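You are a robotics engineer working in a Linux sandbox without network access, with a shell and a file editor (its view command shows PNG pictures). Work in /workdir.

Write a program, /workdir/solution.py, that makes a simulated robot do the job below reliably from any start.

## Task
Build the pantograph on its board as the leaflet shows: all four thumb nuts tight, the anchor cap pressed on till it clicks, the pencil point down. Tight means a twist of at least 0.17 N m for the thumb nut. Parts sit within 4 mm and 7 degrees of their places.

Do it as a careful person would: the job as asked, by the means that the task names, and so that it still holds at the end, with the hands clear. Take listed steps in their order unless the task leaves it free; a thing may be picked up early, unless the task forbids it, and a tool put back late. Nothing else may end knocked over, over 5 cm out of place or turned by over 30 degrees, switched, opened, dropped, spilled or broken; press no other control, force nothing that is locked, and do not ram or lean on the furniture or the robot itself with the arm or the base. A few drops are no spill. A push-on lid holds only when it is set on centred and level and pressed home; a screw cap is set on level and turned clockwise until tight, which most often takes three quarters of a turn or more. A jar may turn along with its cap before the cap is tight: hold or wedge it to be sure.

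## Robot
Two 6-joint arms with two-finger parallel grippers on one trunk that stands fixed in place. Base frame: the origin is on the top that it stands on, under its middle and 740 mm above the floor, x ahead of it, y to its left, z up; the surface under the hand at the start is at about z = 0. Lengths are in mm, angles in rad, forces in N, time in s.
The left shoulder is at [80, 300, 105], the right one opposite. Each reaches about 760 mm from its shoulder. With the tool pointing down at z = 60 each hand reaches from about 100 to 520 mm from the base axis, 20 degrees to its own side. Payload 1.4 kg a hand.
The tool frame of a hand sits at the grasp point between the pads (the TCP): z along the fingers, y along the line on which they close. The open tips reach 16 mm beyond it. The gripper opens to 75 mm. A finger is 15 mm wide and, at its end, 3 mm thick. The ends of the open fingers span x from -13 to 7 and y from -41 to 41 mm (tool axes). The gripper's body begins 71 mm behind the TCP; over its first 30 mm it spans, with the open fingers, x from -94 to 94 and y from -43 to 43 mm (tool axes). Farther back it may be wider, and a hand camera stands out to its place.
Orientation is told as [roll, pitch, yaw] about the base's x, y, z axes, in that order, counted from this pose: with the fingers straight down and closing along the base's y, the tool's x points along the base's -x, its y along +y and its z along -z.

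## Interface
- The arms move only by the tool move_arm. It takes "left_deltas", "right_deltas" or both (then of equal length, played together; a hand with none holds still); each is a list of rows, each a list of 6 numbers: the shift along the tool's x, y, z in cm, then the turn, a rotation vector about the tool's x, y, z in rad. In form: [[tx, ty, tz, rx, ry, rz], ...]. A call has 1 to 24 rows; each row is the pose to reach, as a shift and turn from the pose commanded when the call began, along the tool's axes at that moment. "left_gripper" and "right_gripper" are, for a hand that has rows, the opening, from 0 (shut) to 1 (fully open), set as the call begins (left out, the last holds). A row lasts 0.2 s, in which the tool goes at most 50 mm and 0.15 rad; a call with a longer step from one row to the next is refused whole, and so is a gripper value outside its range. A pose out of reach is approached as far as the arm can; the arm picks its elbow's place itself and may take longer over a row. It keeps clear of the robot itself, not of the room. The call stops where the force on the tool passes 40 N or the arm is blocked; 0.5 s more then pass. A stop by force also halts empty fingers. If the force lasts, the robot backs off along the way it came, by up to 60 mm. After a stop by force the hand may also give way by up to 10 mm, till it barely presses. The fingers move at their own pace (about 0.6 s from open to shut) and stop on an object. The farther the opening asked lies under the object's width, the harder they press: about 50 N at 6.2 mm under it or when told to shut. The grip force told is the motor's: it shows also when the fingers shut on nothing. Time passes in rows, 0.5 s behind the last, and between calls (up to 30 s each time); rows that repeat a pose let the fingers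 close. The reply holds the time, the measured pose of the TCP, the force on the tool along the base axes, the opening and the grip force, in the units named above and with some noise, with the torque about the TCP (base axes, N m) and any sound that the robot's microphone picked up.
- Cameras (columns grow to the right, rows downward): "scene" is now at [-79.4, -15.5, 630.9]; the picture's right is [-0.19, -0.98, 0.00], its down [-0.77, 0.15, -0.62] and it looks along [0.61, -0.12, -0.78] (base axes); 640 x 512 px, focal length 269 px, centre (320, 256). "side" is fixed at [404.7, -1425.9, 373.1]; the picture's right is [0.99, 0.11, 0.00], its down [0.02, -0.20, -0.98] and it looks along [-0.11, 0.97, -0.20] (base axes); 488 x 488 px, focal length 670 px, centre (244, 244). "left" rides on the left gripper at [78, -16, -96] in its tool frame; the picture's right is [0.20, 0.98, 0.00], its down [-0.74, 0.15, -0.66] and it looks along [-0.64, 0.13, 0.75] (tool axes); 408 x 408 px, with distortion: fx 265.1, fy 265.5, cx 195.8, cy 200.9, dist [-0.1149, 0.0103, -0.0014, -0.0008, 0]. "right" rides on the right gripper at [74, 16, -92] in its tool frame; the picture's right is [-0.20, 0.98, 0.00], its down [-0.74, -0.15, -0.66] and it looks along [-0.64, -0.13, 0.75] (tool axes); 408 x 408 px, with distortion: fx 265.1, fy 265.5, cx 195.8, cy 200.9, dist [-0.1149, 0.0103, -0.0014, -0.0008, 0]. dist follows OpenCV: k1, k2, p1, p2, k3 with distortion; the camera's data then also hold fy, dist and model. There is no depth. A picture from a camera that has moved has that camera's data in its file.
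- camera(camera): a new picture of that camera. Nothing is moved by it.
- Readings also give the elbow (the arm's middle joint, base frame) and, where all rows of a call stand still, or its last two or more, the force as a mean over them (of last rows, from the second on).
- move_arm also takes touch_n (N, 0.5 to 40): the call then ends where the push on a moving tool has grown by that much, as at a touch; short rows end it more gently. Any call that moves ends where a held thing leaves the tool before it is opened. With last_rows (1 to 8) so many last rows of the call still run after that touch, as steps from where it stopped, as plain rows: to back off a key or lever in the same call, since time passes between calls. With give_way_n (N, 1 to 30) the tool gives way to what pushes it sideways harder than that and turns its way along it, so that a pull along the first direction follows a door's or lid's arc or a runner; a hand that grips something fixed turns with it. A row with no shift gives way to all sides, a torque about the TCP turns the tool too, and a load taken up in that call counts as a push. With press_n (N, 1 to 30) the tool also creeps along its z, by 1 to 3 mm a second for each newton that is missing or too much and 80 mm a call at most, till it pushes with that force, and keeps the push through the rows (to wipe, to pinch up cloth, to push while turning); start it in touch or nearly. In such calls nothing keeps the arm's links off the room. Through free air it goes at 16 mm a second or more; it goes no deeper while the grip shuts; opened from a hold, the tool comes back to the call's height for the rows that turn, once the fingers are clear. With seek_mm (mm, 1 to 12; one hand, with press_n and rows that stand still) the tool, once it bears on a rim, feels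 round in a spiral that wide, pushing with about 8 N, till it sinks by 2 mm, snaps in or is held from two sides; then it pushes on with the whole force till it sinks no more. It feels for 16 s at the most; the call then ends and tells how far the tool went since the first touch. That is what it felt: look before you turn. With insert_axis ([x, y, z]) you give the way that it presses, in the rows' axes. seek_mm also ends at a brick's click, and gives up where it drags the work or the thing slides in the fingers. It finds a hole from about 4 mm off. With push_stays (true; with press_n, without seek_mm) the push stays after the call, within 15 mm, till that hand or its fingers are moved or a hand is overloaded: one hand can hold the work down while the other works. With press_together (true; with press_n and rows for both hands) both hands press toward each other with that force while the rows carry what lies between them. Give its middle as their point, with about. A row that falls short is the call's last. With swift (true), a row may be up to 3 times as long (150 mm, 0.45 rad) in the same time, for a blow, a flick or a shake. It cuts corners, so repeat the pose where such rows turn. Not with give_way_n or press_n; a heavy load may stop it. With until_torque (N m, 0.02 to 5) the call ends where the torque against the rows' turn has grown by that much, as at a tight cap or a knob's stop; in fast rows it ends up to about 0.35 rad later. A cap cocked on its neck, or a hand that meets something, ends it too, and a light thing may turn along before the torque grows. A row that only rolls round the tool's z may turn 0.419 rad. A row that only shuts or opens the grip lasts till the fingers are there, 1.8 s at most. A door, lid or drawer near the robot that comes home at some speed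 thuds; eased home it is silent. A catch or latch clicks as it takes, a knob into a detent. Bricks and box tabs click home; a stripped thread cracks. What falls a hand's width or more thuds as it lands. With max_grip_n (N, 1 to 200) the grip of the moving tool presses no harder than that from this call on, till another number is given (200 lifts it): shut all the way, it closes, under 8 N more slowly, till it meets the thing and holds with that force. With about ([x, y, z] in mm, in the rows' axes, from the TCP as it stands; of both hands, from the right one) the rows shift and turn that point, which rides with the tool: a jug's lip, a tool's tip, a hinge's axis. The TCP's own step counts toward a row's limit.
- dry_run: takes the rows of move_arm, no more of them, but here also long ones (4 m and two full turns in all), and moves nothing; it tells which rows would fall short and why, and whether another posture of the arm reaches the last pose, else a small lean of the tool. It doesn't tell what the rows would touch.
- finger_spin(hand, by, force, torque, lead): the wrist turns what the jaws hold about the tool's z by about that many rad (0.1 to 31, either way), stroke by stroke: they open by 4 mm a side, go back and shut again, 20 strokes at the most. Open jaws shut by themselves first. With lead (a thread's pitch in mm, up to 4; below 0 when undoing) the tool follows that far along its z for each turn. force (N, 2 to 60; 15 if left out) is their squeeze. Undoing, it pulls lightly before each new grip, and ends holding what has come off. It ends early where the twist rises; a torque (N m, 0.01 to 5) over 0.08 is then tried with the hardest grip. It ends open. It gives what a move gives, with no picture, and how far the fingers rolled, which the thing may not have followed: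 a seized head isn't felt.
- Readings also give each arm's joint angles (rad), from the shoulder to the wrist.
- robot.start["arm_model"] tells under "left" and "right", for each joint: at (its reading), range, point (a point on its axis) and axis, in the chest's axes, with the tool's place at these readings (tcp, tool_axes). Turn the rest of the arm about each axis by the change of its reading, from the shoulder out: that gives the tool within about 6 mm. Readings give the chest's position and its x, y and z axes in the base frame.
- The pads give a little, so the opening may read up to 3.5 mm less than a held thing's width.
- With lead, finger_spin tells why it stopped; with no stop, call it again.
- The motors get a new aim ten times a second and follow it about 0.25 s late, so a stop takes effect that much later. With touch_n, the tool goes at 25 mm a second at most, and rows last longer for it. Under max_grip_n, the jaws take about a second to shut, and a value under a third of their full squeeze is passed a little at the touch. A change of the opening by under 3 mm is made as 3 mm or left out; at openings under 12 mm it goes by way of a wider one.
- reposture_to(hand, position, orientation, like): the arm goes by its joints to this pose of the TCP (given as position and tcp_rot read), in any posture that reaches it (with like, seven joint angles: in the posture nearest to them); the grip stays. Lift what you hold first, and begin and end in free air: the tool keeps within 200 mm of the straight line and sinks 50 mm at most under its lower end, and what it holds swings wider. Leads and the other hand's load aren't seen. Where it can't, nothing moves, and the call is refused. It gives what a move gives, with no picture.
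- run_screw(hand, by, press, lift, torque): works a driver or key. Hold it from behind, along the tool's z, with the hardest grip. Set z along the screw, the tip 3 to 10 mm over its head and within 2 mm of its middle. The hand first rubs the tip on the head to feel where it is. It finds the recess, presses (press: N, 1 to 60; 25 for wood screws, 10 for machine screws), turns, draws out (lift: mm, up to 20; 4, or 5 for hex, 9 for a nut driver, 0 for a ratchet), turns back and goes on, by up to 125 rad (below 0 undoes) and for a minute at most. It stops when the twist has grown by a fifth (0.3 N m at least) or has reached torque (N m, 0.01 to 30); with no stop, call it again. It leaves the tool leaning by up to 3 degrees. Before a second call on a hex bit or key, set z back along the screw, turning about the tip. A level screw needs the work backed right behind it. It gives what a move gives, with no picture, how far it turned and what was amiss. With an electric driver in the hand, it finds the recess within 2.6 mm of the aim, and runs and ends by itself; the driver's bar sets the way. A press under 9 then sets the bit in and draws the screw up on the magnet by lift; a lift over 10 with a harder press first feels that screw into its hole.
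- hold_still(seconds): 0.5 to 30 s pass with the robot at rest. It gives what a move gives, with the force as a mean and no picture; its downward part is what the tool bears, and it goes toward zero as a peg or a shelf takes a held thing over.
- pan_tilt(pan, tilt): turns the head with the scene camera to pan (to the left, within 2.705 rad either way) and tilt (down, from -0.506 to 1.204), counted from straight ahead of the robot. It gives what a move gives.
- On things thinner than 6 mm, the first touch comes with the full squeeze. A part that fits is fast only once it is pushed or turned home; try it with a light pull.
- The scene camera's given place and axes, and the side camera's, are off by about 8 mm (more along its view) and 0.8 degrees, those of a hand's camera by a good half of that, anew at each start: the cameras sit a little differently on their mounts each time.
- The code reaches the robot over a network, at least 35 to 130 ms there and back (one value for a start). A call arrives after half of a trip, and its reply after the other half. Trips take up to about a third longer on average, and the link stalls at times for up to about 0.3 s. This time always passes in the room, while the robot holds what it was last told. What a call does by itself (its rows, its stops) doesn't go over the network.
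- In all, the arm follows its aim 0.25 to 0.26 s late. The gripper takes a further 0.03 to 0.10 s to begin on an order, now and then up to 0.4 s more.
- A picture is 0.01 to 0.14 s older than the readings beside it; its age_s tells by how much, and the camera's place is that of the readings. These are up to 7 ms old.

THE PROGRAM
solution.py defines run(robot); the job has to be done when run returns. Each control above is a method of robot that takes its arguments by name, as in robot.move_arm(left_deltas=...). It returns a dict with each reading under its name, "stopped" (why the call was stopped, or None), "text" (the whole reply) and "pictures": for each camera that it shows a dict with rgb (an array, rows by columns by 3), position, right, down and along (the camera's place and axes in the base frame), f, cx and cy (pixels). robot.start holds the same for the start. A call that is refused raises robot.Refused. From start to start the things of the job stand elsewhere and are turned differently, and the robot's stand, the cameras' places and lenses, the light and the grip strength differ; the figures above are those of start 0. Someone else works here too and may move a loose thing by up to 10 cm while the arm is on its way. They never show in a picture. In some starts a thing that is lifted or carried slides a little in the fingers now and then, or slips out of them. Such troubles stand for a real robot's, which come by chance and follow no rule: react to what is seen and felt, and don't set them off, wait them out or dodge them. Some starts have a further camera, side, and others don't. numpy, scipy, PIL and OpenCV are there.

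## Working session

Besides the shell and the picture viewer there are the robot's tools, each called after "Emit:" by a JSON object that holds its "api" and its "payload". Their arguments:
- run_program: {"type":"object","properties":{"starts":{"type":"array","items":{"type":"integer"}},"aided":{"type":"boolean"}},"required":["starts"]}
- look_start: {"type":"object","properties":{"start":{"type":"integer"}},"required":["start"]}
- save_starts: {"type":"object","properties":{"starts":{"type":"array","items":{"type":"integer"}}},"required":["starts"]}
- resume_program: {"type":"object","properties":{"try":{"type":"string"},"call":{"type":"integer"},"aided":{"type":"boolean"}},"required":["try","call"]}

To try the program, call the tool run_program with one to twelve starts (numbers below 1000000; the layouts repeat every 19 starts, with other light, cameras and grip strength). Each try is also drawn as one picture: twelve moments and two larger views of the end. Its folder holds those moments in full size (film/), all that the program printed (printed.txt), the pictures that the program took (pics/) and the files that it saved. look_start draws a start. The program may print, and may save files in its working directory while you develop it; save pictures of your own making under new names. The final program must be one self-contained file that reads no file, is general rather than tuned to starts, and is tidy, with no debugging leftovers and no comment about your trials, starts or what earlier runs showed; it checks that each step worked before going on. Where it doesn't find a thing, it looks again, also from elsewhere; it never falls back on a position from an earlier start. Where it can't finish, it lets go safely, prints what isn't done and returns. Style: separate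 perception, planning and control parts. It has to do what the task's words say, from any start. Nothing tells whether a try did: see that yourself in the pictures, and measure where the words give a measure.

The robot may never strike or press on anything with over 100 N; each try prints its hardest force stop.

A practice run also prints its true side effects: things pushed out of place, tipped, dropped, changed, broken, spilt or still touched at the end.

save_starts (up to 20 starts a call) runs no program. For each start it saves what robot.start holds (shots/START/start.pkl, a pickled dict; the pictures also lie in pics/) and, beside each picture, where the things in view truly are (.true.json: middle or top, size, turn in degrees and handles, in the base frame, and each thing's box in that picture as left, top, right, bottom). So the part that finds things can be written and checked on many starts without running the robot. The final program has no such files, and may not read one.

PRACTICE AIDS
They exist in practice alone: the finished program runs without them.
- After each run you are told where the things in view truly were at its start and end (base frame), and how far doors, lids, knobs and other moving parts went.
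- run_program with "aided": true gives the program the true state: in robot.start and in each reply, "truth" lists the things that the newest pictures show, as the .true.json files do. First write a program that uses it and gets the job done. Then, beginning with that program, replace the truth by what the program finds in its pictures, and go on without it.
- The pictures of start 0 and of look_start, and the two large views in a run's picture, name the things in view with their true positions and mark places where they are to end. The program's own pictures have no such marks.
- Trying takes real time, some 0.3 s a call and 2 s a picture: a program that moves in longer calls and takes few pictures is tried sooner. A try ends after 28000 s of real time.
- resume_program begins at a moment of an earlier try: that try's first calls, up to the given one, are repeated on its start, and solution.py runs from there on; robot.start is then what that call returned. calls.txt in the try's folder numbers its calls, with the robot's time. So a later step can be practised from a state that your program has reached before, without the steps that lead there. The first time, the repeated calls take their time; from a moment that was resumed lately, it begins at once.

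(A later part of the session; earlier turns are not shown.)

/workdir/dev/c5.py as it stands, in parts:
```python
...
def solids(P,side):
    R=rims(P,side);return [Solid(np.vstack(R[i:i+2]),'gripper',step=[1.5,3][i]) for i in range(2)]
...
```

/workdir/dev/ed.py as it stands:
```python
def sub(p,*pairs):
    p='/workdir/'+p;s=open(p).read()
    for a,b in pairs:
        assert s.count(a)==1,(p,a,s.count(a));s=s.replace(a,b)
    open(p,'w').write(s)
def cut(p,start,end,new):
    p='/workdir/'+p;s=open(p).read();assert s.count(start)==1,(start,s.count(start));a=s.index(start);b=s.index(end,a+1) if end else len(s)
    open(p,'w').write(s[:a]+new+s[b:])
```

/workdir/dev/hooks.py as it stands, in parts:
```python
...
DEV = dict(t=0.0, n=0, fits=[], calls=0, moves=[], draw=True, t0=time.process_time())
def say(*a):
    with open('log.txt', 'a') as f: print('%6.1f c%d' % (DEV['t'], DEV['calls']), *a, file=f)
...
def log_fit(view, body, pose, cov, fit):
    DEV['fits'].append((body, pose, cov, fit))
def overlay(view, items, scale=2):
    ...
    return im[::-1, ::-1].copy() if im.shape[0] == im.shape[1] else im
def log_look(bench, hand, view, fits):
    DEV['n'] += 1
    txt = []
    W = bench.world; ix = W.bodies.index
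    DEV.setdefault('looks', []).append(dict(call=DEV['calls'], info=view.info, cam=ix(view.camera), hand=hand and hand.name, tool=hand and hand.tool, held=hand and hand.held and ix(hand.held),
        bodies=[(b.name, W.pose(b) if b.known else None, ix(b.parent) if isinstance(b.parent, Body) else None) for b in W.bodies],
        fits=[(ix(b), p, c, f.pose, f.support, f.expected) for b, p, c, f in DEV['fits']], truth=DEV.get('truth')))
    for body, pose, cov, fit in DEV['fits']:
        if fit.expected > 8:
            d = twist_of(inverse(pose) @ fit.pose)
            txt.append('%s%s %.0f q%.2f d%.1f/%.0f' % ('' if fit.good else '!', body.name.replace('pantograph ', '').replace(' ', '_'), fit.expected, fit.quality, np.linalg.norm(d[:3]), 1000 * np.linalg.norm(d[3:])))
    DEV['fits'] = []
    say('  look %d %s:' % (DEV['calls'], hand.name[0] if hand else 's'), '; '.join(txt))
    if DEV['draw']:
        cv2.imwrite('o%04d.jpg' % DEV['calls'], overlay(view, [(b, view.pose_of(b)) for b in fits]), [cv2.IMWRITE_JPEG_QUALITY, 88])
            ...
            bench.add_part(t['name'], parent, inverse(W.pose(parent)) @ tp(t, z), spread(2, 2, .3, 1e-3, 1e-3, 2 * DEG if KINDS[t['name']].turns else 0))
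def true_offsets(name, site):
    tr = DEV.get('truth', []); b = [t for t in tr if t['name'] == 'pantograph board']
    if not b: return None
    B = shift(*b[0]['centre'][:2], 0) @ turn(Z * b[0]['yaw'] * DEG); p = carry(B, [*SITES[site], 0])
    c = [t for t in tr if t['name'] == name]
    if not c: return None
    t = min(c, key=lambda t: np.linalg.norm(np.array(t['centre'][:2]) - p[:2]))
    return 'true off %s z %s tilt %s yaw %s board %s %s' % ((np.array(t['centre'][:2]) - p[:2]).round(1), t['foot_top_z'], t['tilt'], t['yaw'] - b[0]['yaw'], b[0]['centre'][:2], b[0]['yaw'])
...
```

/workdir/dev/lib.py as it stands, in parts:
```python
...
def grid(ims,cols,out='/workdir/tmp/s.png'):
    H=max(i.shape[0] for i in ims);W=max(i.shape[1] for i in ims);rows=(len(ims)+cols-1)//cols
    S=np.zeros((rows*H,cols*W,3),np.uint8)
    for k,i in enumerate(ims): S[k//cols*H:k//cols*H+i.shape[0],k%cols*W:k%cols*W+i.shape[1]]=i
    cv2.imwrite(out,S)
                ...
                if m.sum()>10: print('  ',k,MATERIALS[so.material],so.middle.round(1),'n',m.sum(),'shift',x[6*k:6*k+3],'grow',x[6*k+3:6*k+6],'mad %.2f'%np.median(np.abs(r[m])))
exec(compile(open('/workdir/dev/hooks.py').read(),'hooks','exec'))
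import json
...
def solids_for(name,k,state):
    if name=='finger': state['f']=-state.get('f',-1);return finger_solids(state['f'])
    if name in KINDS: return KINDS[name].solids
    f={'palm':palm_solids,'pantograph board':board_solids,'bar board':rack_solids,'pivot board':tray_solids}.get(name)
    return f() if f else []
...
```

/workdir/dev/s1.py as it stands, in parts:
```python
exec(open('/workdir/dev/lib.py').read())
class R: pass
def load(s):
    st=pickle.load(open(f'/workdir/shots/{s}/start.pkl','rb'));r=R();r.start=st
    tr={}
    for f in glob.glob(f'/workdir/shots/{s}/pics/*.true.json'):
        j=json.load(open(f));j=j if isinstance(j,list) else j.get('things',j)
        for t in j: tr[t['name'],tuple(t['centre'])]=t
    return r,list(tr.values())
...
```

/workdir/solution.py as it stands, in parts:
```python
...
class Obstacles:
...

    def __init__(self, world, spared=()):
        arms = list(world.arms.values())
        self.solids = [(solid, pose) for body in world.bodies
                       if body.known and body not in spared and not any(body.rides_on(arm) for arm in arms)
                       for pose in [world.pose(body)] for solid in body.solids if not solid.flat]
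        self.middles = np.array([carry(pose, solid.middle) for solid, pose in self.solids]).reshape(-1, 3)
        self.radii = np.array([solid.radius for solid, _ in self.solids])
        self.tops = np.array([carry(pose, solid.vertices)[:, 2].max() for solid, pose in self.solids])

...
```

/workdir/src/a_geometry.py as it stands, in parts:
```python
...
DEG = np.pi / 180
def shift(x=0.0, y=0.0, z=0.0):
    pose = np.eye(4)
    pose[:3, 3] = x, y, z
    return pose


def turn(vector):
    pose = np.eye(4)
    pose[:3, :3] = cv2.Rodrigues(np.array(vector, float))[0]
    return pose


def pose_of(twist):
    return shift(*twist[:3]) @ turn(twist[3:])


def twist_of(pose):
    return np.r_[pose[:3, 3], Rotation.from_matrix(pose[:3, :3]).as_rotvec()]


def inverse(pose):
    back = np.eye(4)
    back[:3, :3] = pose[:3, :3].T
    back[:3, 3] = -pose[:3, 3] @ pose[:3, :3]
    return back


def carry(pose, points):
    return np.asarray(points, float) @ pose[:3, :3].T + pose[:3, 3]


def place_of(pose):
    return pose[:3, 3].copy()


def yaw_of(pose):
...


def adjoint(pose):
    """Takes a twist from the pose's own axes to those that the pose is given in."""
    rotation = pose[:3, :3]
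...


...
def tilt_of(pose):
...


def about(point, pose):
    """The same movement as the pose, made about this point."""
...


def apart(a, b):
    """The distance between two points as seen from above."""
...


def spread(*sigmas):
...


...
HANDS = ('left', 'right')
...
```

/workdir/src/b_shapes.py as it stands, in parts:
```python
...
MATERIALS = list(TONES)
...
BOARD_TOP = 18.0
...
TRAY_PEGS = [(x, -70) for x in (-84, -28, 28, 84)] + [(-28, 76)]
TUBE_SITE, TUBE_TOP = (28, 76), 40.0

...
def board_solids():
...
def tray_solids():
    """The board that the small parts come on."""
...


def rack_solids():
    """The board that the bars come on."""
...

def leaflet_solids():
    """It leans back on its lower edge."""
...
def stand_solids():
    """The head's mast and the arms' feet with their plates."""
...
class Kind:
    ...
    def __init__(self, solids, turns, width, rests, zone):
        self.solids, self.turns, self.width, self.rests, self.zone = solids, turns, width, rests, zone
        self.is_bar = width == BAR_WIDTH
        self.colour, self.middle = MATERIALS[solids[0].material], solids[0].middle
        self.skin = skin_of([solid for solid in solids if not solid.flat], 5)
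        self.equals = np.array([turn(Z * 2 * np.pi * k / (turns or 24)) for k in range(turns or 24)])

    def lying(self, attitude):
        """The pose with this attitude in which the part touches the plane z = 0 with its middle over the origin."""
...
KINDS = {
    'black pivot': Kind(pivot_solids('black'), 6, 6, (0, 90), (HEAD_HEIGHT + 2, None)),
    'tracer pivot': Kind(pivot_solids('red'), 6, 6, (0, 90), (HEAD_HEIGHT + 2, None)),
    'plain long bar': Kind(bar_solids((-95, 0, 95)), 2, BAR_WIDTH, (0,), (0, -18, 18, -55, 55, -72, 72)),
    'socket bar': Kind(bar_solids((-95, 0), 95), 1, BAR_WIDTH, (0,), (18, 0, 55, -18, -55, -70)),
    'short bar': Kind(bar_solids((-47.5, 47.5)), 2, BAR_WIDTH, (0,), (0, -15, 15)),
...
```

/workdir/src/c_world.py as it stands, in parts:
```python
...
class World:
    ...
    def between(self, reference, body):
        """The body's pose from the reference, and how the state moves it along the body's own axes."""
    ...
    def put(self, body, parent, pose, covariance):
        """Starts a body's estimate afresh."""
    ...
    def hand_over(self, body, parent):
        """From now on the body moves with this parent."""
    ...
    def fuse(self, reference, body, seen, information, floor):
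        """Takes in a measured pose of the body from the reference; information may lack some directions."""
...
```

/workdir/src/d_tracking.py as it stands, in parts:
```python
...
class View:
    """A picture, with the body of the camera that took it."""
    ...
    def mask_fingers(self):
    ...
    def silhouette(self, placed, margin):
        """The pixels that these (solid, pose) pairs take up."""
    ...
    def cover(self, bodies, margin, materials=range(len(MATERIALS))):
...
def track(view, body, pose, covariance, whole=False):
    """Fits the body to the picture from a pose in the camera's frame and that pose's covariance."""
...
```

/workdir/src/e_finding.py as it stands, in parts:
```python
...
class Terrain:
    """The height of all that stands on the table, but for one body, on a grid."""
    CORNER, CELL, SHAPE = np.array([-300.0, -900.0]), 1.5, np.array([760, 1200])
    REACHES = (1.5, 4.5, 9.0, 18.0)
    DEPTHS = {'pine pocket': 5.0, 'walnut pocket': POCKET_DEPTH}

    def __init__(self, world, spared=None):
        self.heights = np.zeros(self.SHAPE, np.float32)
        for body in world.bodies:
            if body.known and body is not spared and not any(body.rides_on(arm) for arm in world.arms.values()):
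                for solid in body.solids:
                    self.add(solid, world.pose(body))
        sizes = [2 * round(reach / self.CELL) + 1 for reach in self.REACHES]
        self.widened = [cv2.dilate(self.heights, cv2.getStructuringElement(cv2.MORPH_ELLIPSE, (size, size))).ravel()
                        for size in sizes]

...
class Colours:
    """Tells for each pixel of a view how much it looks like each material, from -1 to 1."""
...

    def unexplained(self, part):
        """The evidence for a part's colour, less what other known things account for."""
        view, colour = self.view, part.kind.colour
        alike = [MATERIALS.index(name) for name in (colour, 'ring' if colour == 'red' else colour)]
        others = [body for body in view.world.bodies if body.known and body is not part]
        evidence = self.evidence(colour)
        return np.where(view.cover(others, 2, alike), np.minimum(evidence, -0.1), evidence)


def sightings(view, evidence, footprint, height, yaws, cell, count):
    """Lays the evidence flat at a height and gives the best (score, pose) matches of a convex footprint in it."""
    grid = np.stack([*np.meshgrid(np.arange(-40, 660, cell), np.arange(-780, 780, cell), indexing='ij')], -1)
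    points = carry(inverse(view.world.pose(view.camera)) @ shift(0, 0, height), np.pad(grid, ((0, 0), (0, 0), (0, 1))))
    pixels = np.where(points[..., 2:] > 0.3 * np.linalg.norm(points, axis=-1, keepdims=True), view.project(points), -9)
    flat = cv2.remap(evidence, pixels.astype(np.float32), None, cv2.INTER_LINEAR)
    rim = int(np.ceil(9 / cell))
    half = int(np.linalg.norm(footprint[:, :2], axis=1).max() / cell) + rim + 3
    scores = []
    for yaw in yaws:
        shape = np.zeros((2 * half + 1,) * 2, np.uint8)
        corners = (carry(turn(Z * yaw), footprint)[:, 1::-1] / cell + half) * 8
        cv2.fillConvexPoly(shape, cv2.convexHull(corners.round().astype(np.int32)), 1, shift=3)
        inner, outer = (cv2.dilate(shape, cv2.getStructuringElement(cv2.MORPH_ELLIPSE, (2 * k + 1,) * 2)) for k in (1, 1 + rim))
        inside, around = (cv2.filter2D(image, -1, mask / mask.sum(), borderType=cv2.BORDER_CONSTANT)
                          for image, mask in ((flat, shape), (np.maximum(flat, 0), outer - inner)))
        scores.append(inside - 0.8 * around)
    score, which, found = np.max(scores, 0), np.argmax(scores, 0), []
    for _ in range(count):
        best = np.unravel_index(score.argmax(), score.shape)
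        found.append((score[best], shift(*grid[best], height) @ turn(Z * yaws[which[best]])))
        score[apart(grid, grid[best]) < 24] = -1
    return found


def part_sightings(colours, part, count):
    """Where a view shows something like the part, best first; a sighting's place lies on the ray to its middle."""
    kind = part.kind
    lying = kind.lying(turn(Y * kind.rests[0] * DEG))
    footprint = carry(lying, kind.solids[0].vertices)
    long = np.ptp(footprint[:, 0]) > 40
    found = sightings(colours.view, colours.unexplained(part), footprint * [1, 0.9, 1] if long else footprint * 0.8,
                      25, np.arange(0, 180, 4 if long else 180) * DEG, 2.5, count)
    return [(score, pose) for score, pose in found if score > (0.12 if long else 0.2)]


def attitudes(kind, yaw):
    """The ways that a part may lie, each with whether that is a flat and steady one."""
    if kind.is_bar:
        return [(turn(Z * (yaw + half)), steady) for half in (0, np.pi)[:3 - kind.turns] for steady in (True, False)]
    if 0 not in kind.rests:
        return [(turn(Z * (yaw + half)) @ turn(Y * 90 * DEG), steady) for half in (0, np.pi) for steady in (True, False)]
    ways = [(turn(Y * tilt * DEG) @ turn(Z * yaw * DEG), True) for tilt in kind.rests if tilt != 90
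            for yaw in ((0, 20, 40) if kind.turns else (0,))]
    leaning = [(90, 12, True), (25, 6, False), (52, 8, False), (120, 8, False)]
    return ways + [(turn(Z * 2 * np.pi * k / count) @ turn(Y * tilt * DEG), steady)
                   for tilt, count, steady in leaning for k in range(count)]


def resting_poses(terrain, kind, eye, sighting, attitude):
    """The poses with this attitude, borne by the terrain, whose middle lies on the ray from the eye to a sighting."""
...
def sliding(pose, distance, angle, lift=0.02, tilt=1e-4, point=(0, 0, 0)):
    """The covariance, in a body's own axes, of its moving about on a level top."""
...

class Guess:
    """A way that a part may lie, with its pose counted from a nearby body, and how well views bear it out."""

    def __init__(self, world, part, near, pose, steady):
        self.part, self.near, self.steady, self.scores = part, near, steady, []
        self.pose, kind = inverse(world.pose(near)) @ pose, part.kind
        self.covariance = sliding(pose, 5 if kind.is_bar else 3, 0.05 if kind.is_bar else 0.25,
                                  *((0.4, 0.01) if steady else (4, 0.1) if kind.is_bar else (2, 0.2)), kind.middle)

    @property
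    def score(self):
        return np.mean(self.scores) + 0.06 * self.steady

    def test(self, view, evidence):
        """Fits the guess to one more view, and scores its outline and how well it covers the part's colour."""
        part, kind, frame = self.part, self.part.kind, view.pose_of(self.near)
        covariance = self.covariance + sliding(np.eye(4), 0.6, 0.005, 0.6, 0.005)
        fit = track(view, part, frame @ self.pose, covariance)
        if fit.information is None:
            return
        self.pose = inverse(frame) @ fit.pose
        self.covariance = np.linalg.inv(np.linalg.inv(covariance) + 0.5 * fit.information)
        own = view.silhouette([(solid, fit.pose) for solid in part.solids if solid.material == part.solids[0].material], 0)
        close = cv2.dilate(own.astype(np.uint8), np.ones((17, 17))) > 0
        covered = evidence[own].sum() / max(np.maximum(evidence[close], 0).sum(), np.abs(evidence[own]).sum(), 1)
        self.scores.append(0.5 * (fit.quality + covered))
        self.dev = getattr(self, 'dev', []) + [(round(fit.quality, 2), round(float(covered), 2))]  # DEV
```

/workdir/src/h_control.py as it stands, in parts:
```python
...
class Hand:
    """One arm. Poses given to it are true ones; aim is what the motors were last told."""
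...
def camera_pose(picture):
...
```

```bash
cd /workdir
cat > src/f_bench.py <<'EOF'


# ======================================================================================================
# Perception: keeping track of the things on the table
# ======================================================================================================

PART_NAMES = ('pencil', 'socket bar', 'plain long bar', *['short bar'] * 2, 'tracer pivot', *['black pivot'] * 3,
              *['thumb nut'] * 4, 'anchor cap')
FACING_ROBOT = np.arange(-130, -49, 4) * DEG


class Bench:
    """The robot's two hands and all that it knows of the table. seated holds the parts that are built in."""

    def __init__(self, robot):
        self.robot, self.world = robot, World()
        add = self.world.add
        self.hands = [Hand(robot, self.world, name) for name in HANDS]
        self.head = add('head', [], None, np.eye(4))
        self.head_camera = add('camera', [], self.head, np.eye(4), spread(5, 5, 8, 0.008, 0.008, 0.008))
        self.stand, self.leaflet = add('stand', stand_solids(), None, np.eye(4)), add('leaflet', leaflet_solids())
        self.board = add('pantograph board', board_solids())
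        self.rack, self.tray = add('bar board', rack_solids()), add('pivot board', tray_solids())
        self.boards = [self.board, self.rack, self.tray]
        self.parts = [add(name, KINDS[name].solids) for name in PART_NAMES]
        self.seated, self.view = [], None

    def pose(self, body):
        return self.world.pose(body)

    def middle(self, part):
        return carry(self.pose(part), part.kind.middle)

    def loose(self):
        return [part for part in self.parts if part not in self.seated and all(part is not hand.held for hand in self.hands)]

    def forget(self, body):
        self.world.put(body, None, None, np.zeros((6, 6)))

    def unsettle(self, body, distance, angle):
        self.world.doubt(body, sliding(self.pose(body), distance, angle))

    def lay(self, part, pose, covariance):
        """Starts the estimate of a loose part, counted from the board that it lies on, if any."""
        under = [board for board in self.boards
                 if (np.abs(place_of(inverse(self.pose(board)) @ pose)) < board.solids[0].vertices.max(0))[:2].all()]
        parent = under[0] if under else None
        self.world.put(part, parent, inverse(self.pose(parent)) @ pose, covariance)

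    def gripped(self, hand, part, grip):
        """The part is now between the jaws, which have centred it and laid their faces against it."""
        world = self.world
        world.hand_over(part, hand.model)
        hand.held = part
        say('in hand', twist_of(part.pose @ grip) * [1, 1, 1, 1e3, 1e3, 1e3])  # DEV
        axes = adjoint(grip @ shift(0, 0, 8))
        world.doubt(part, axes @ spread(0.4, 2, 0.3, 0.04, 0.01, 0.04) @ axes.T)
        trust = np.diag([0, 1 / 0.2 ** 2, 0, 1 / 0.006 ** 2, 0, part.kind.is_bar / 0.006 ** 2])
        back = np.linalg.inv(axes)
        world.fuse(hand.model, part, inverse(grip), back.T @ trust @ back, np.zeros((6, 6)))

    # Measuring things that are about where they are thought to be

    def fit(self, body, extra=0.0, whole=False):
        """Fits a body to the newest view; extra is more doubt about its pose."""
        pose, matrix = self.world.between(self.view.camera, body)
        covariance = matrix @ self.world.covariance @ matrix.T + extra
        fit = track(self.view, body, pose, covariance, whole)
        log_fit(self.view, body, pose, covariance, fit)  # DEV
        return fit

    def measure(self, body, extra=None):
        """Takes a good fit into the estimate. Where the body is not where it should be, tries with extra doubt."""
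        fit, camera = self.fit(body), self.view.camera
        if extra is not None and fit.expected > 12 and fit.quality < 0.7:
            first, second = self.fit(body, whole=True), self.fit(body, extra, whole=True)
            if second.good and second.quality > first.quality + 0.2 and second.support > first.support + 6:
                say('MOVED', body.name, twist_of(inverse(first.pose) @ second.pose) * [1, 1, 1, 1e3, 1e3, 1e3])  # DEV
                self.world.doubt(body, extra)
                self.world.fuse(camera, body, second.seen, second.information, spread(*[0.5] * 3, *[0.003] * 3))
                fit = self.fit(body)
        if fit.good:
            floor = spread(*[0.05] * 3, *[2e-4] * 3) if body in self.boards else spread(*[0.2] * 3, *[0.005] * 3)
            self.world.fuse(camera, body, fit.seen, fit.information, floor)
        return fit

    def look(self, hand, part=None, extra=None):
        """Takes a picture with the hand's camera, measures the boards and what is built, and gives the part's fit."""
        view = self.view = View(self.world, hand.camera, self.robot.camera(camera=hand.name)['pictures'][hand.name])
        if hand.held is None and hand.width > 12 and hand.finger_looks < 6:
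            hand.finger_looks += 1
            for finger in hand.fingers:
                self.measure(finger)
            view.mask_fingers()

        def distance(body):
            return np.linalg.norm(place_of(view.pose_of(body)))

        for board in sorted(self.boards, key=distance):
            if distance(board) < 420:
                self.measure(board, sliding(self.pose(board), 6, 0.04))
        for other in self.seated:
            if other is not part and distance(other) < 240:
                self.measure(other)
        fit = part and self.measure(part, extra)
        log_look(self, hand)  # DEV
        return fit

    # Finding things

    def survey(self, pan=0.0):
        """Takes a picture from the head, and finds in it the boards and parts that are not where they were."""
        self.robot.pan_tilt(pan=pan, tilt=1.0)
        picture = self.robot.camera(camera='scene')['pictures']['scene']
        self.head.pose = camera_pose(picture)
        self.view = View(self.world, self.head_camera, picture)
        self.find_boards()
        if all(board.known for board in self.boards):
            self.find_parts()
        log_look(self, None)  # DEV

    def find_boards(self):
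        view, lost = self.view, [board for board in self.boards if not (board.known and self.measure(board).good)]
        if not lost:
            return
        colours = Colours(view)
        walnut, pine = ([pose @ shift(0, 0, -BOARD_TOP) for score, pose in
                         sightings(view, colours.evidence(*woods), board.solids[0].vertices, BOARD_TOP, FACING_ROBOT, 6, count)
                         if score > 0.25]
                        for board, woods, count in ((self.board, ['walnut'], 1), (self.rack, ['pine', 'beech'], 2)))
        if self.rack.known:
            pine.sort(key=lambda pose: apart(place_of(pose), place_of(self.rack.pose)))
        else:
            beech, back = colours.evidence('beech'), inverse(self.pose(view.camera))
            pine.sort(key=lambda pose: -beech[view.silhouette([(self.rack.solids[0], back @ pose)], 0)].mean())
        for board, pose in [*zip([self.board], walnut), *zip([self.rack, self.tray], pine if len(pine) == 2 else [])]:
            if board in lost:
                self.world.put(board, None, pose, sliding(pose, 7, 0.04))
                self.measure(board)
        if self.board.known and not self.leaflet.known:
            pose = self.board.pose @ shift(0, 145, 0)
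            self.world.put(self.leaflet, None, pose, sliding(pose, 15, 0.06))
            fit = self.fit(self.leaflet)
            self.leaflet.pose = self.pose(view.camera) @ fit.pose if fit.good else pose

    def find_parts(self):
        colours, loose = Colours(self.view), self.loose()
        terrain = Terrain(self.world, loose)
        for part in loose:
            if part.known and likeness(self.view, colours.unexplained(part), part, self.view.pose_of(part)) < 0.1:
                self.forget(part)
        for part in loose:
            if not part.known:
                evidence, back = colours.unexplained(part), inverse(self.pose(self.view.camera))
                ways = [(likeness(self.view, evidence, part, back @ pose), pose)
                        for sighting in part_sightings(self.view, evidence, part, 3 if part.kind.is_bar else 1)
                        for pose, steady in self.ways_to_lie(terrain, part, sighting) if steady]
                ways += [(likeness(self.view, evidence, part, back @ pose) * 3, pose) for pose in self.in_tube(part)]
                score, pose = max(ways, key=lambda way: way[0], default=(0, None))
                say('found', part.name, '%.2f' % score, pose is not None and (place_of(pose), tilt_of(pose) / DEG))  # DEV
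                if score > 0.15:
                    self.lay(part, pose, sliding(pose, 4, 0.05))

    def in_tube(self, part):
        return [self.pose(self.tray) @ shift(*TUBE_SITE, TUBE_FLOOR)] if part.name == 'pencil' else []

    def ways_to_lie(self, terrain, part, sighting):
        eye = place_of(self.pose(self.view.camera))
        return [(pose, steady) for attitude, steady in attitudes(part.kind, yaw_of(sighting))
                for pose in resting_poses(terrain, part.kind, eye, sighting, attitude)]

    def sight(self, part, place):
        """Where the newest view shows something like the part, as near to a place as may be."""
        evidence = Colours(self.view).unexplained(part)
        found = [(pose, score - apart(place_of(pose), place) / 80)
                 for pose, score in part_sightings(self.view, evidence, part, 4, scored=True)]
        return max(found, key=lambda pair: pair[1], default=[None])[0]

    def guesses(self, part, sighting):
        """The ways that the part may lie at a sighting."""
        near = min(self.boards, key=lambda board: apart(place_of(board.pose), place_of(sighting)))
        ways = self.ways_to_lie(Terrain(self.world, self.loose()), part, sighting)
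        ways += [(pose, False) for pose in self.in_tube(part) if apart(place_of(pose), place_of(sighting)) < 70]
        self.lay(part, sighting, sliding(sighting, 4, 0.05))
        return [Guess(self.world, part, near, pose, steady) for pose, steady in ways]

    def weed(self, guesses, count):
        """Tests guesses against the newest view and keeps the best."""
        evidence = Colours(self.view).unexplained(guesses[0].part) if guesses else None
        return sorted((guess for guess in guesses if guess.test(self.view, evidence)), key=lambda guess: -guess.score)[:count]

    def adopt(self, guess):
        """Takes a guess for the truth; another part that was thought to be there is not."""
        part, pose = guess.part, self.pose(guess.near) @ guess.settled()
        self.lay(part, pose, guess.doubt(pose))
        self.measure(part)
        for other in self.loose():
            if other is not part and other.known and apart(self.middle(other), self.middle(part)) < 17:
                self.forget(other)
EOF
cd dev; python - <<'EOF'
from ed import *
sub('src/b_shapes.py',
 ("TUBE_SITE, TUBE_TOP = (28, 76), 40.0","TUBE_SITE, TUBE_FLOOR, TUBE_TOP = (28, 76), 4.0, 40.0"),
 ("""        self.colour, self.middle = MATERIALS[solids[0].material], solids[0].middle
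""","""        self.middle = solids[0].middle
        self.colours = list(dict.fromkeys(MATERIALS[solid.material] for solid in solids if solid.weight == 1 and not solid.flat))
"""))
sub('src/e_finding.py',
 ('but for one body, on a grid','but for some bodies, on a grid'),
 ("def __init__(self, world, spared=None):","def __init__(self, world, spared=()):"),
 ("body is not spared and","body not in spared and"),
 ("score[apart(grid, grid[best]) < 24] = -1","score[apart(grid, grid[best]) < max(24, 0.8 * np.ptp(footprint[:, 1]))] = -1"))
cut('src/e_finding.py','    def unexplained(self, part):','def sightings(','''    def unexplained(self, part):
        """The evidence for each of a part's colours, less what other known things account for."""
        others, found = [body for body in self.view.world.bodies if body.known and body is not part], {}
        for colour in part.kind.colours:
            alike = [MATERIALS.index(name) for name in (colour, 'ring' if colour == 'red' else colour)]
            evidence = self.evidence(colour)
            found[colour] = np.where(self.view.cover(others, 2, alike), np.minimum(evidence, -0.1), evidence)
        return found


def likeness(view, evidence, part, pose):
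    """How well the part, in a pose from the camera, covers its colours in the view and nothing else: 1 at best."""
    scores = []
    for colour, image in evidence.items():
        own = view.silhouette([(solid, pose) for solid in part.solids if MATERIALS[solid.material] == colour], 0)
        reach = 2 * int(6 * view.focal[0] / max(np.linalg.norm(place_of(pose)), 100)) + 1
        close = cv2.dilate(own.astype(np.uint8), np.ones((reach, reach))) > 0
        scores.append(image[own].sum() / max(np.maximum(image[close], 0).sum(), np.abs(image[own]).sum(), 1))
    return np.mean(scores)


''')
cut('src/e_finding.py','def part_sightings(','def attitudes(','''def part_sightings(view, evidence, part, count):
    """The (score, pose) pairs of where a view shows something like the part; each lies on the ray to its middle."""
    kind = part.kind
    footprint = carry(kind.lying(turn(Y * kind.rests[0] * DEG)), kind.solids[0].vertices)
    long = np.ptp(footprint[:, 0]) > 40
    found = sightings(view, np.max(list(evidence.values()), 0), footprint * [1, 0.9, 1] if long else footprint * 0.8,
                      25, np.arange(0, 180, 4 if long else 180) * DEG, 2.5, count)
    return [(score, pose) for score, pose in found if score > (0.12 if long else 0.2)]


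''')
cut('src/e_finding.py','class Guess:',None,'''class Guess:
    """A way that a part may lie, with its pose counted from a nearby body, and how well views bear it out."""

    def __init__(self, world, part, near, pose, steady):
        self.part, self.near, self.steady, self.scores = part, near, steady, []
        self.first = self.pose = inverse(world.pose(near)) @ pose
        self.covariance = self.doubt(pose)

    def doubt(self, pose):
        kind = self.part.kind
        return sliding(pose, *((5, 0.05) if kind.is_bar else (3, 0.25)),
                       *((0.4, 0.005) if self.steady else (4, 0.1) if kind.is_bar else (2, 0.2)), kind.middle)

    @property
    def score(self):
        return np.mean(self.scores) + 0.06 * self.steady

    def test(self, view, evidence):
        """Fits the guess to one more view and scores its outline and its colours; False if it is not in view."""
        frame, covariance = view.pose_of(self.near), self.covariance + spread(*[0.6] * 3, *[0.005] * 3)
        fit = track(view, self.part, frame @ self.pose, covariance)
        if fit.information is None:
            return False
        self.pose = inverse(frame) @ fit.pose
        self.covariance = np.linalg.inv(np.linalg.inv(covariance) + 0.5 * fit.information)
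        self.scores.append(0.5 * (fit.quality + likeness(view, evidence, self.part, fit.pose)))
        self.dev = getattr(self, 'dev', []) + [(round(fit.quality, 2), round(float(2 * self.scores[-1] - fit.quality), 2))]  # DEV
        return True

    def settled(self):
        """The fitted pose; for a steady one, with the height and the tilt that it must have."""
        if not self.steady:
            return self.pose
        before, after = (carry(pose, self.part.kind.middle) for pose in (self.first, self.pose))
        return shift(*(after - before)[:2]) @ about(before, turn(Z * yaw_of(self.pose @ inverse(self.first)))) @ self.first
''')
sub('src/f_bench.py',
("for sighting in part_sightings(self.view","for _, sighting in part_sightings(self.view"),
("""        evidence = Colours(self.view).unexplained(part)
        found = [(pose, score - apart(place_of(pose), place) / 80)
                 for pose, score in part_sightings(self.view, evidence, part, 4, scored=True)]
        return max(found, key=lambda pair: pair[1], default=[None])[0]
""","""        found = part_sightings(self.view, Colours(self.view).unexplained(part), part, 4)
        return max(found, key=lambda pair: pair[0] - apart(place_of(pair[1]), place) / 80, default=(0, None))[1]
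"""))
cut('dev/hooks.py','def log_look(','def true_offsets(','''def log_look(bench, hand):
    DEV['n'] += 1
    txt = []; view = bench.view
    W = bench.world; ix = W.bodies.index
    DEV.setdefault('looks', []).append(dict(call=DEV['calls'], info=view.info, cam=ix(view.camera), hand=hand and hand.name, tool=hand and hand.tool, held=hand and hand.held and ix(hand.held),
        bodies=[(b.name, W.pose(b) if b.known else None, ix(b.parent) if isinstance(b.parent, Body) else None) for b in W.bodies],
        fits=[(ix(b), p, c, f.pose, f.support, f.expected) for b, p, c, f in DEV['fits']], truth=DEV.get('truth')))
    for body, pose, cov, fit in DEV['fits']:
        if fit.expected > 8:
            d = twist_of(inverse(pose) @ fit.pose)
            txt.append('%s%s %.0f q%.2f d%.1f/%.0f' % ('' if fit.good else '!', body.name.replace('pantograph ', '').replace(' ', '_'), fit.expected, fit.quality, np.linalg.norm(d[:3]), 1000 * np.linalg.norm(d[3:])))
    shown = list(dict.fromkeys([f[0] for f in DEV['fits'] if f[0].known] + ([] if hand else [p for p in bench.parts if p.known])))
    DEV['fits'] = []
    say('  look %d %s:' % (DEV['calls'], hand.name[0] if hand else 's'), '; '.join(txt))
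    if DEV['draw']:
        cv2.imwrite('o%04d.jpg' % DEV['calls'], overlay(view, [(b, view.pose_of(b)) for b in shown]), [cv2.IMWRITE_JPEG_QUALITY, 85])
TRUE_NAME = {'black pivot': 'pivot', 'pencil': 'thick pencil'}
def truth_of(bench, part, truth=None):
    """the nearest true thing of this kind, and its offset from the estimate (relative to the nearest board seen)"""
    tr = truth or DEV.get('truth', []); c = [t for t in tr if t['name'] == TRUE_NAME.get(part.name, part.name)]
    if not c or not part.known: return None
    sk = carry(bench.pose(part), part.kind.skin); mid = (sk.min(0) + sk.max(0)) / 2
    bs = [(b, t) for b in bench.boards for t in tr if t['name'] == b.name]
    if bs:
        b, t = min(bs, key=lambda bt: apart(place_of(bt[0].pose), mid))
        mid = carry(shift(*t['centre'][:2], 0) @ turn(Z * t['yaw'] * DEG) @ inverse(b.pose), mid)
    t = min(c, key=lambda t: apart(t['centre'], mid))
    return 'true-est %s low %.1f/%.1f tilt %s/%.0f' % ((np.array(t['centre'][:2]) - mid[:2]).round(1), t['foot_top_z'][0], sk[:, 2].min(), t['tilt'], tilt_of(bench.pose(part)) / DEG)
''')
sub('dev/hooks.py',("c = [t for t in tr if t['name'] == name]\n    if not c: return None\n    t = min(c, key=lambda t: np.linalg","c = [t for t in tr if t['name'] == TRUE_NAME.get(name, name)]\n    if not c: return None\n    t = min(c, key=lambda t: np.linalg"))
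sub('dev/lib.py',("'pivot board':tray_solids}","'pivot board':tray_solids,'stand':stand_solids,'leaflet':leaflet_solids}"))
EOF
cd /workdir; python - <<'EOF'
import pickle
L=pickle.load(open('/workdir/runs/011_start1/log.pkl','rb'))
print(type(L),len(L))
for e in L[:10]:
    print(type(e), [k for k in e] if isinstance(e,dict) else [type(x) if not isinstance(x,str) else x for x in e])
EOF
cat exp/calib_data.py | head -30
```

```text
<class 'tuple'> 2
<class 'dict'> ['stopped', 'text', 't', 'left_position', 'left_tcp_rot', 'left_contact_force', 'left_torque', 'left_gripper_width', 'left_grasp_force', 'left_joint angles', 'left_elbow', 'right_position', 'right_tcp_rot', 'right_contact_force', 'right_torque', 'right_gripper_width', 'right_grasp_force', 'right_joint angles', 'right_elbow', 'chest position', 'chest axes', 'head pan, tilt', 'truth', 'pictures', 'arm_model']
<class 'list'> [<class 'tuple'>, <class 'tuple'>, <class 'tuple'>, <class 'tuple'>, <class 'tuple'>, <class 'tuple'>, <class 'tuple'>, <class 'tuple'>, <class 'tuple'>, <class 'tuple'>, <class 'tuple'>, <class 'tuple'>, <class 'tuple'>, <class 'tuple'>, <class 'tuple'>, <class 'tuple'>, <class 'tuple'>, <class 'tuple'>, <class 'tuple'>, <class 'tuple'>, <class 'tuple'>, <class 'tuple'>, <class 'tuple'>, <class 'tuple'>, <class 'tuple'>, <class 'tuple'>, <class 'tuple'>, <class 'tuple'>, <class 'tuple'>, <class 'tuple'>, <class 'tuple'>, <class 'tuple'>, <class 'tuple'>, <class 'tuple'>, <class 'tuple'>, <class 'tuple'>, <class 'tuple'>, <class 'tuple'>, <class 'tuple'>, <class 'tuple'>, <class 'tuple'>, <class 'tuple'>, <class 'tuple'>, <class 'tuple'>, <class 'tuple'>, <class 'tuple'>, <class 'tuple'>, <class 'tuple'>, <class 'tuple'>, <class 'tuple'>, <class 'tuple'>, <class 'tuple'>, <class 'tuple'>, <class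 'tuple'>, <class 'tuple'>, <class 'tuple'>, <class 'tuple'>, <class 'tuple'>, <class 'tuple'>, <class 'tuple'>, <class 'tuple'>, <class 'tuple'>, <class 'tuple'>, <class 'tuple'>, <class 'tuple'>, <class 'tuple'>, <class 'tuple'>, <class 'tuple'>, <class 'tuple'>, <class 'tuple'>, <class 'tuple'>, <class 'tuple'>, <class 'tuple'>, <class 'tuple'>, <class 'tuple'>, <class 'tuple'>, <class 'tuple'>, <class 'tuple'>, <class 'tuple'>, <class 'tuple'>, <class 'tuple'>, <class 'tuple'>, <class 'tuple'>, <class 'tuple'>, <class 'tuple'>, <class 'tuple'>, <class 'tuple'>, <class 'tuple'>, <class 'tuple'>, <class 'tuple'>, <class 'tuple'>, <class 'tuple'>, <class 'tuple'>, <class 'tuple'>, <class 'tuple'>, <class 'tuple'>, <class 'tuple'>, <class 'tuple'>, <class 'tuple'>, <class 'tuple'>, <class 'tuple'>, <class 'tuple'>, <class 'tuple'>, <class 'tuple'>, <class 'tuple'>, <class 'tuple'>, <class 'tuple'>, <class 'tuple'>, <class 'tuple'>, <class 'tuple'>, <class 'tuple'>, <class 'tuple'>, <class 'tuple'>, <class 'tuple'>, <class 'tuple'>, <class 'tuple'>, <class 'tuple'>, <class 'tuple'>, <class 'tuple'>, <class 'tuple'>, <class 'tuple'>, <class 'tuple'>, <class 'tuple'>, <class 'tuple'>, <class 'tuple'>, <class 'tuple'>, <class 'tuple'>, <class 'tuple'>, <class 'tuple'>, <class 'tuple'>, <class 'tuple'>, <class 'tuple'>, <class 'tuple'>, <class 'tuple'>, <class 'tuple'>, <class 'tuple'>, <class 'tuple'>, <class 'tuple'>, <class 'tuple'>, <class 'tuple'>, <class 'tuple'>, <class 'tuple'>, <class 'tuple'>, <class 'tuple'>]
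import sys,pickle
sys.path.insert(0,'/workdir/src')
from a_geometry import *
LOG=[]
def strip(o): return {k:v for k,v in o.items() if k not in('pictures','text')}
class A:
    def __init__(s,robot,h):
        s.r=robot;s.h=h;s.q=joints_for(h,read_pose(robot.start,h))
    def go(s,q,grip=None):
        T0=forward(s.h,s.q)[0];T1=forward(s.h,q)[0];d=twist_of(inverse(T0)@T1)
        n=int(max(np.linalg.norm(d[:3])/35,np.linalg.norm(d[3:])/.11,np.abs(q-s.q).max()/.11))+1
        if n>21: s.go((q+s.q)/2,grip);return s.go(q,grip)
        rows=[list(twist_of(inverse(T0)@forward(s.h,s.q+(q-s.q)*k/n)[0])*[.1,.1,.1,1,1,1]) for k in range(1,n+1)]
        a={s.h+'_deltas':rows+rows[-1:]*3}
        if grip is not None:a[s.h+'_gripper']=grip
        o=s.r.move_arm(**a);s.q=q;LOG.append(('move',s.h,q,strip(o)))
        if o['stopped'] or 'out of reach' in o['text']: print(o['text'][-200:])
    def pic(s):
        o=s.r.camera(camera=s.h);LOG.append(('pic',s.h,o['pictures'][s.h],strip(o)))
def run(robot):
    tr={t['name']:t for t in robot.start['truth']};rng=np.random.default_rng(int(robot.start['left_position'][0]*10))
    B=np.array(tr['pantograph board']['centre'][:2]);pb=np.array(tr['thick pencil']['centre'][:2])+[-60,15];bb=np.array(tr['bar board']['centre'][:2])
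    As={h:A(robot,h) for h in HANDS}
    def park(h):
        a=As[h];q=a.q.copy();q[1:]=[-.25,.1,-.25,0,0];a.go(q);q=q.copy();q[0]=1.35*SIDE[h];a.go(q)
    for h in HANDS: park(h)
    for pan,tilt in [(0,1.1),(-.6,1.1),(.6,1.1)]:
        robot.pan_tilt(pan=pan,tilt=tilt);o=robot.camera(camera='scene');LOG.append(('scene','scene',o['pictures']['scene'],strip(o)))
    for h in HANDS:
        a=As[h]
```

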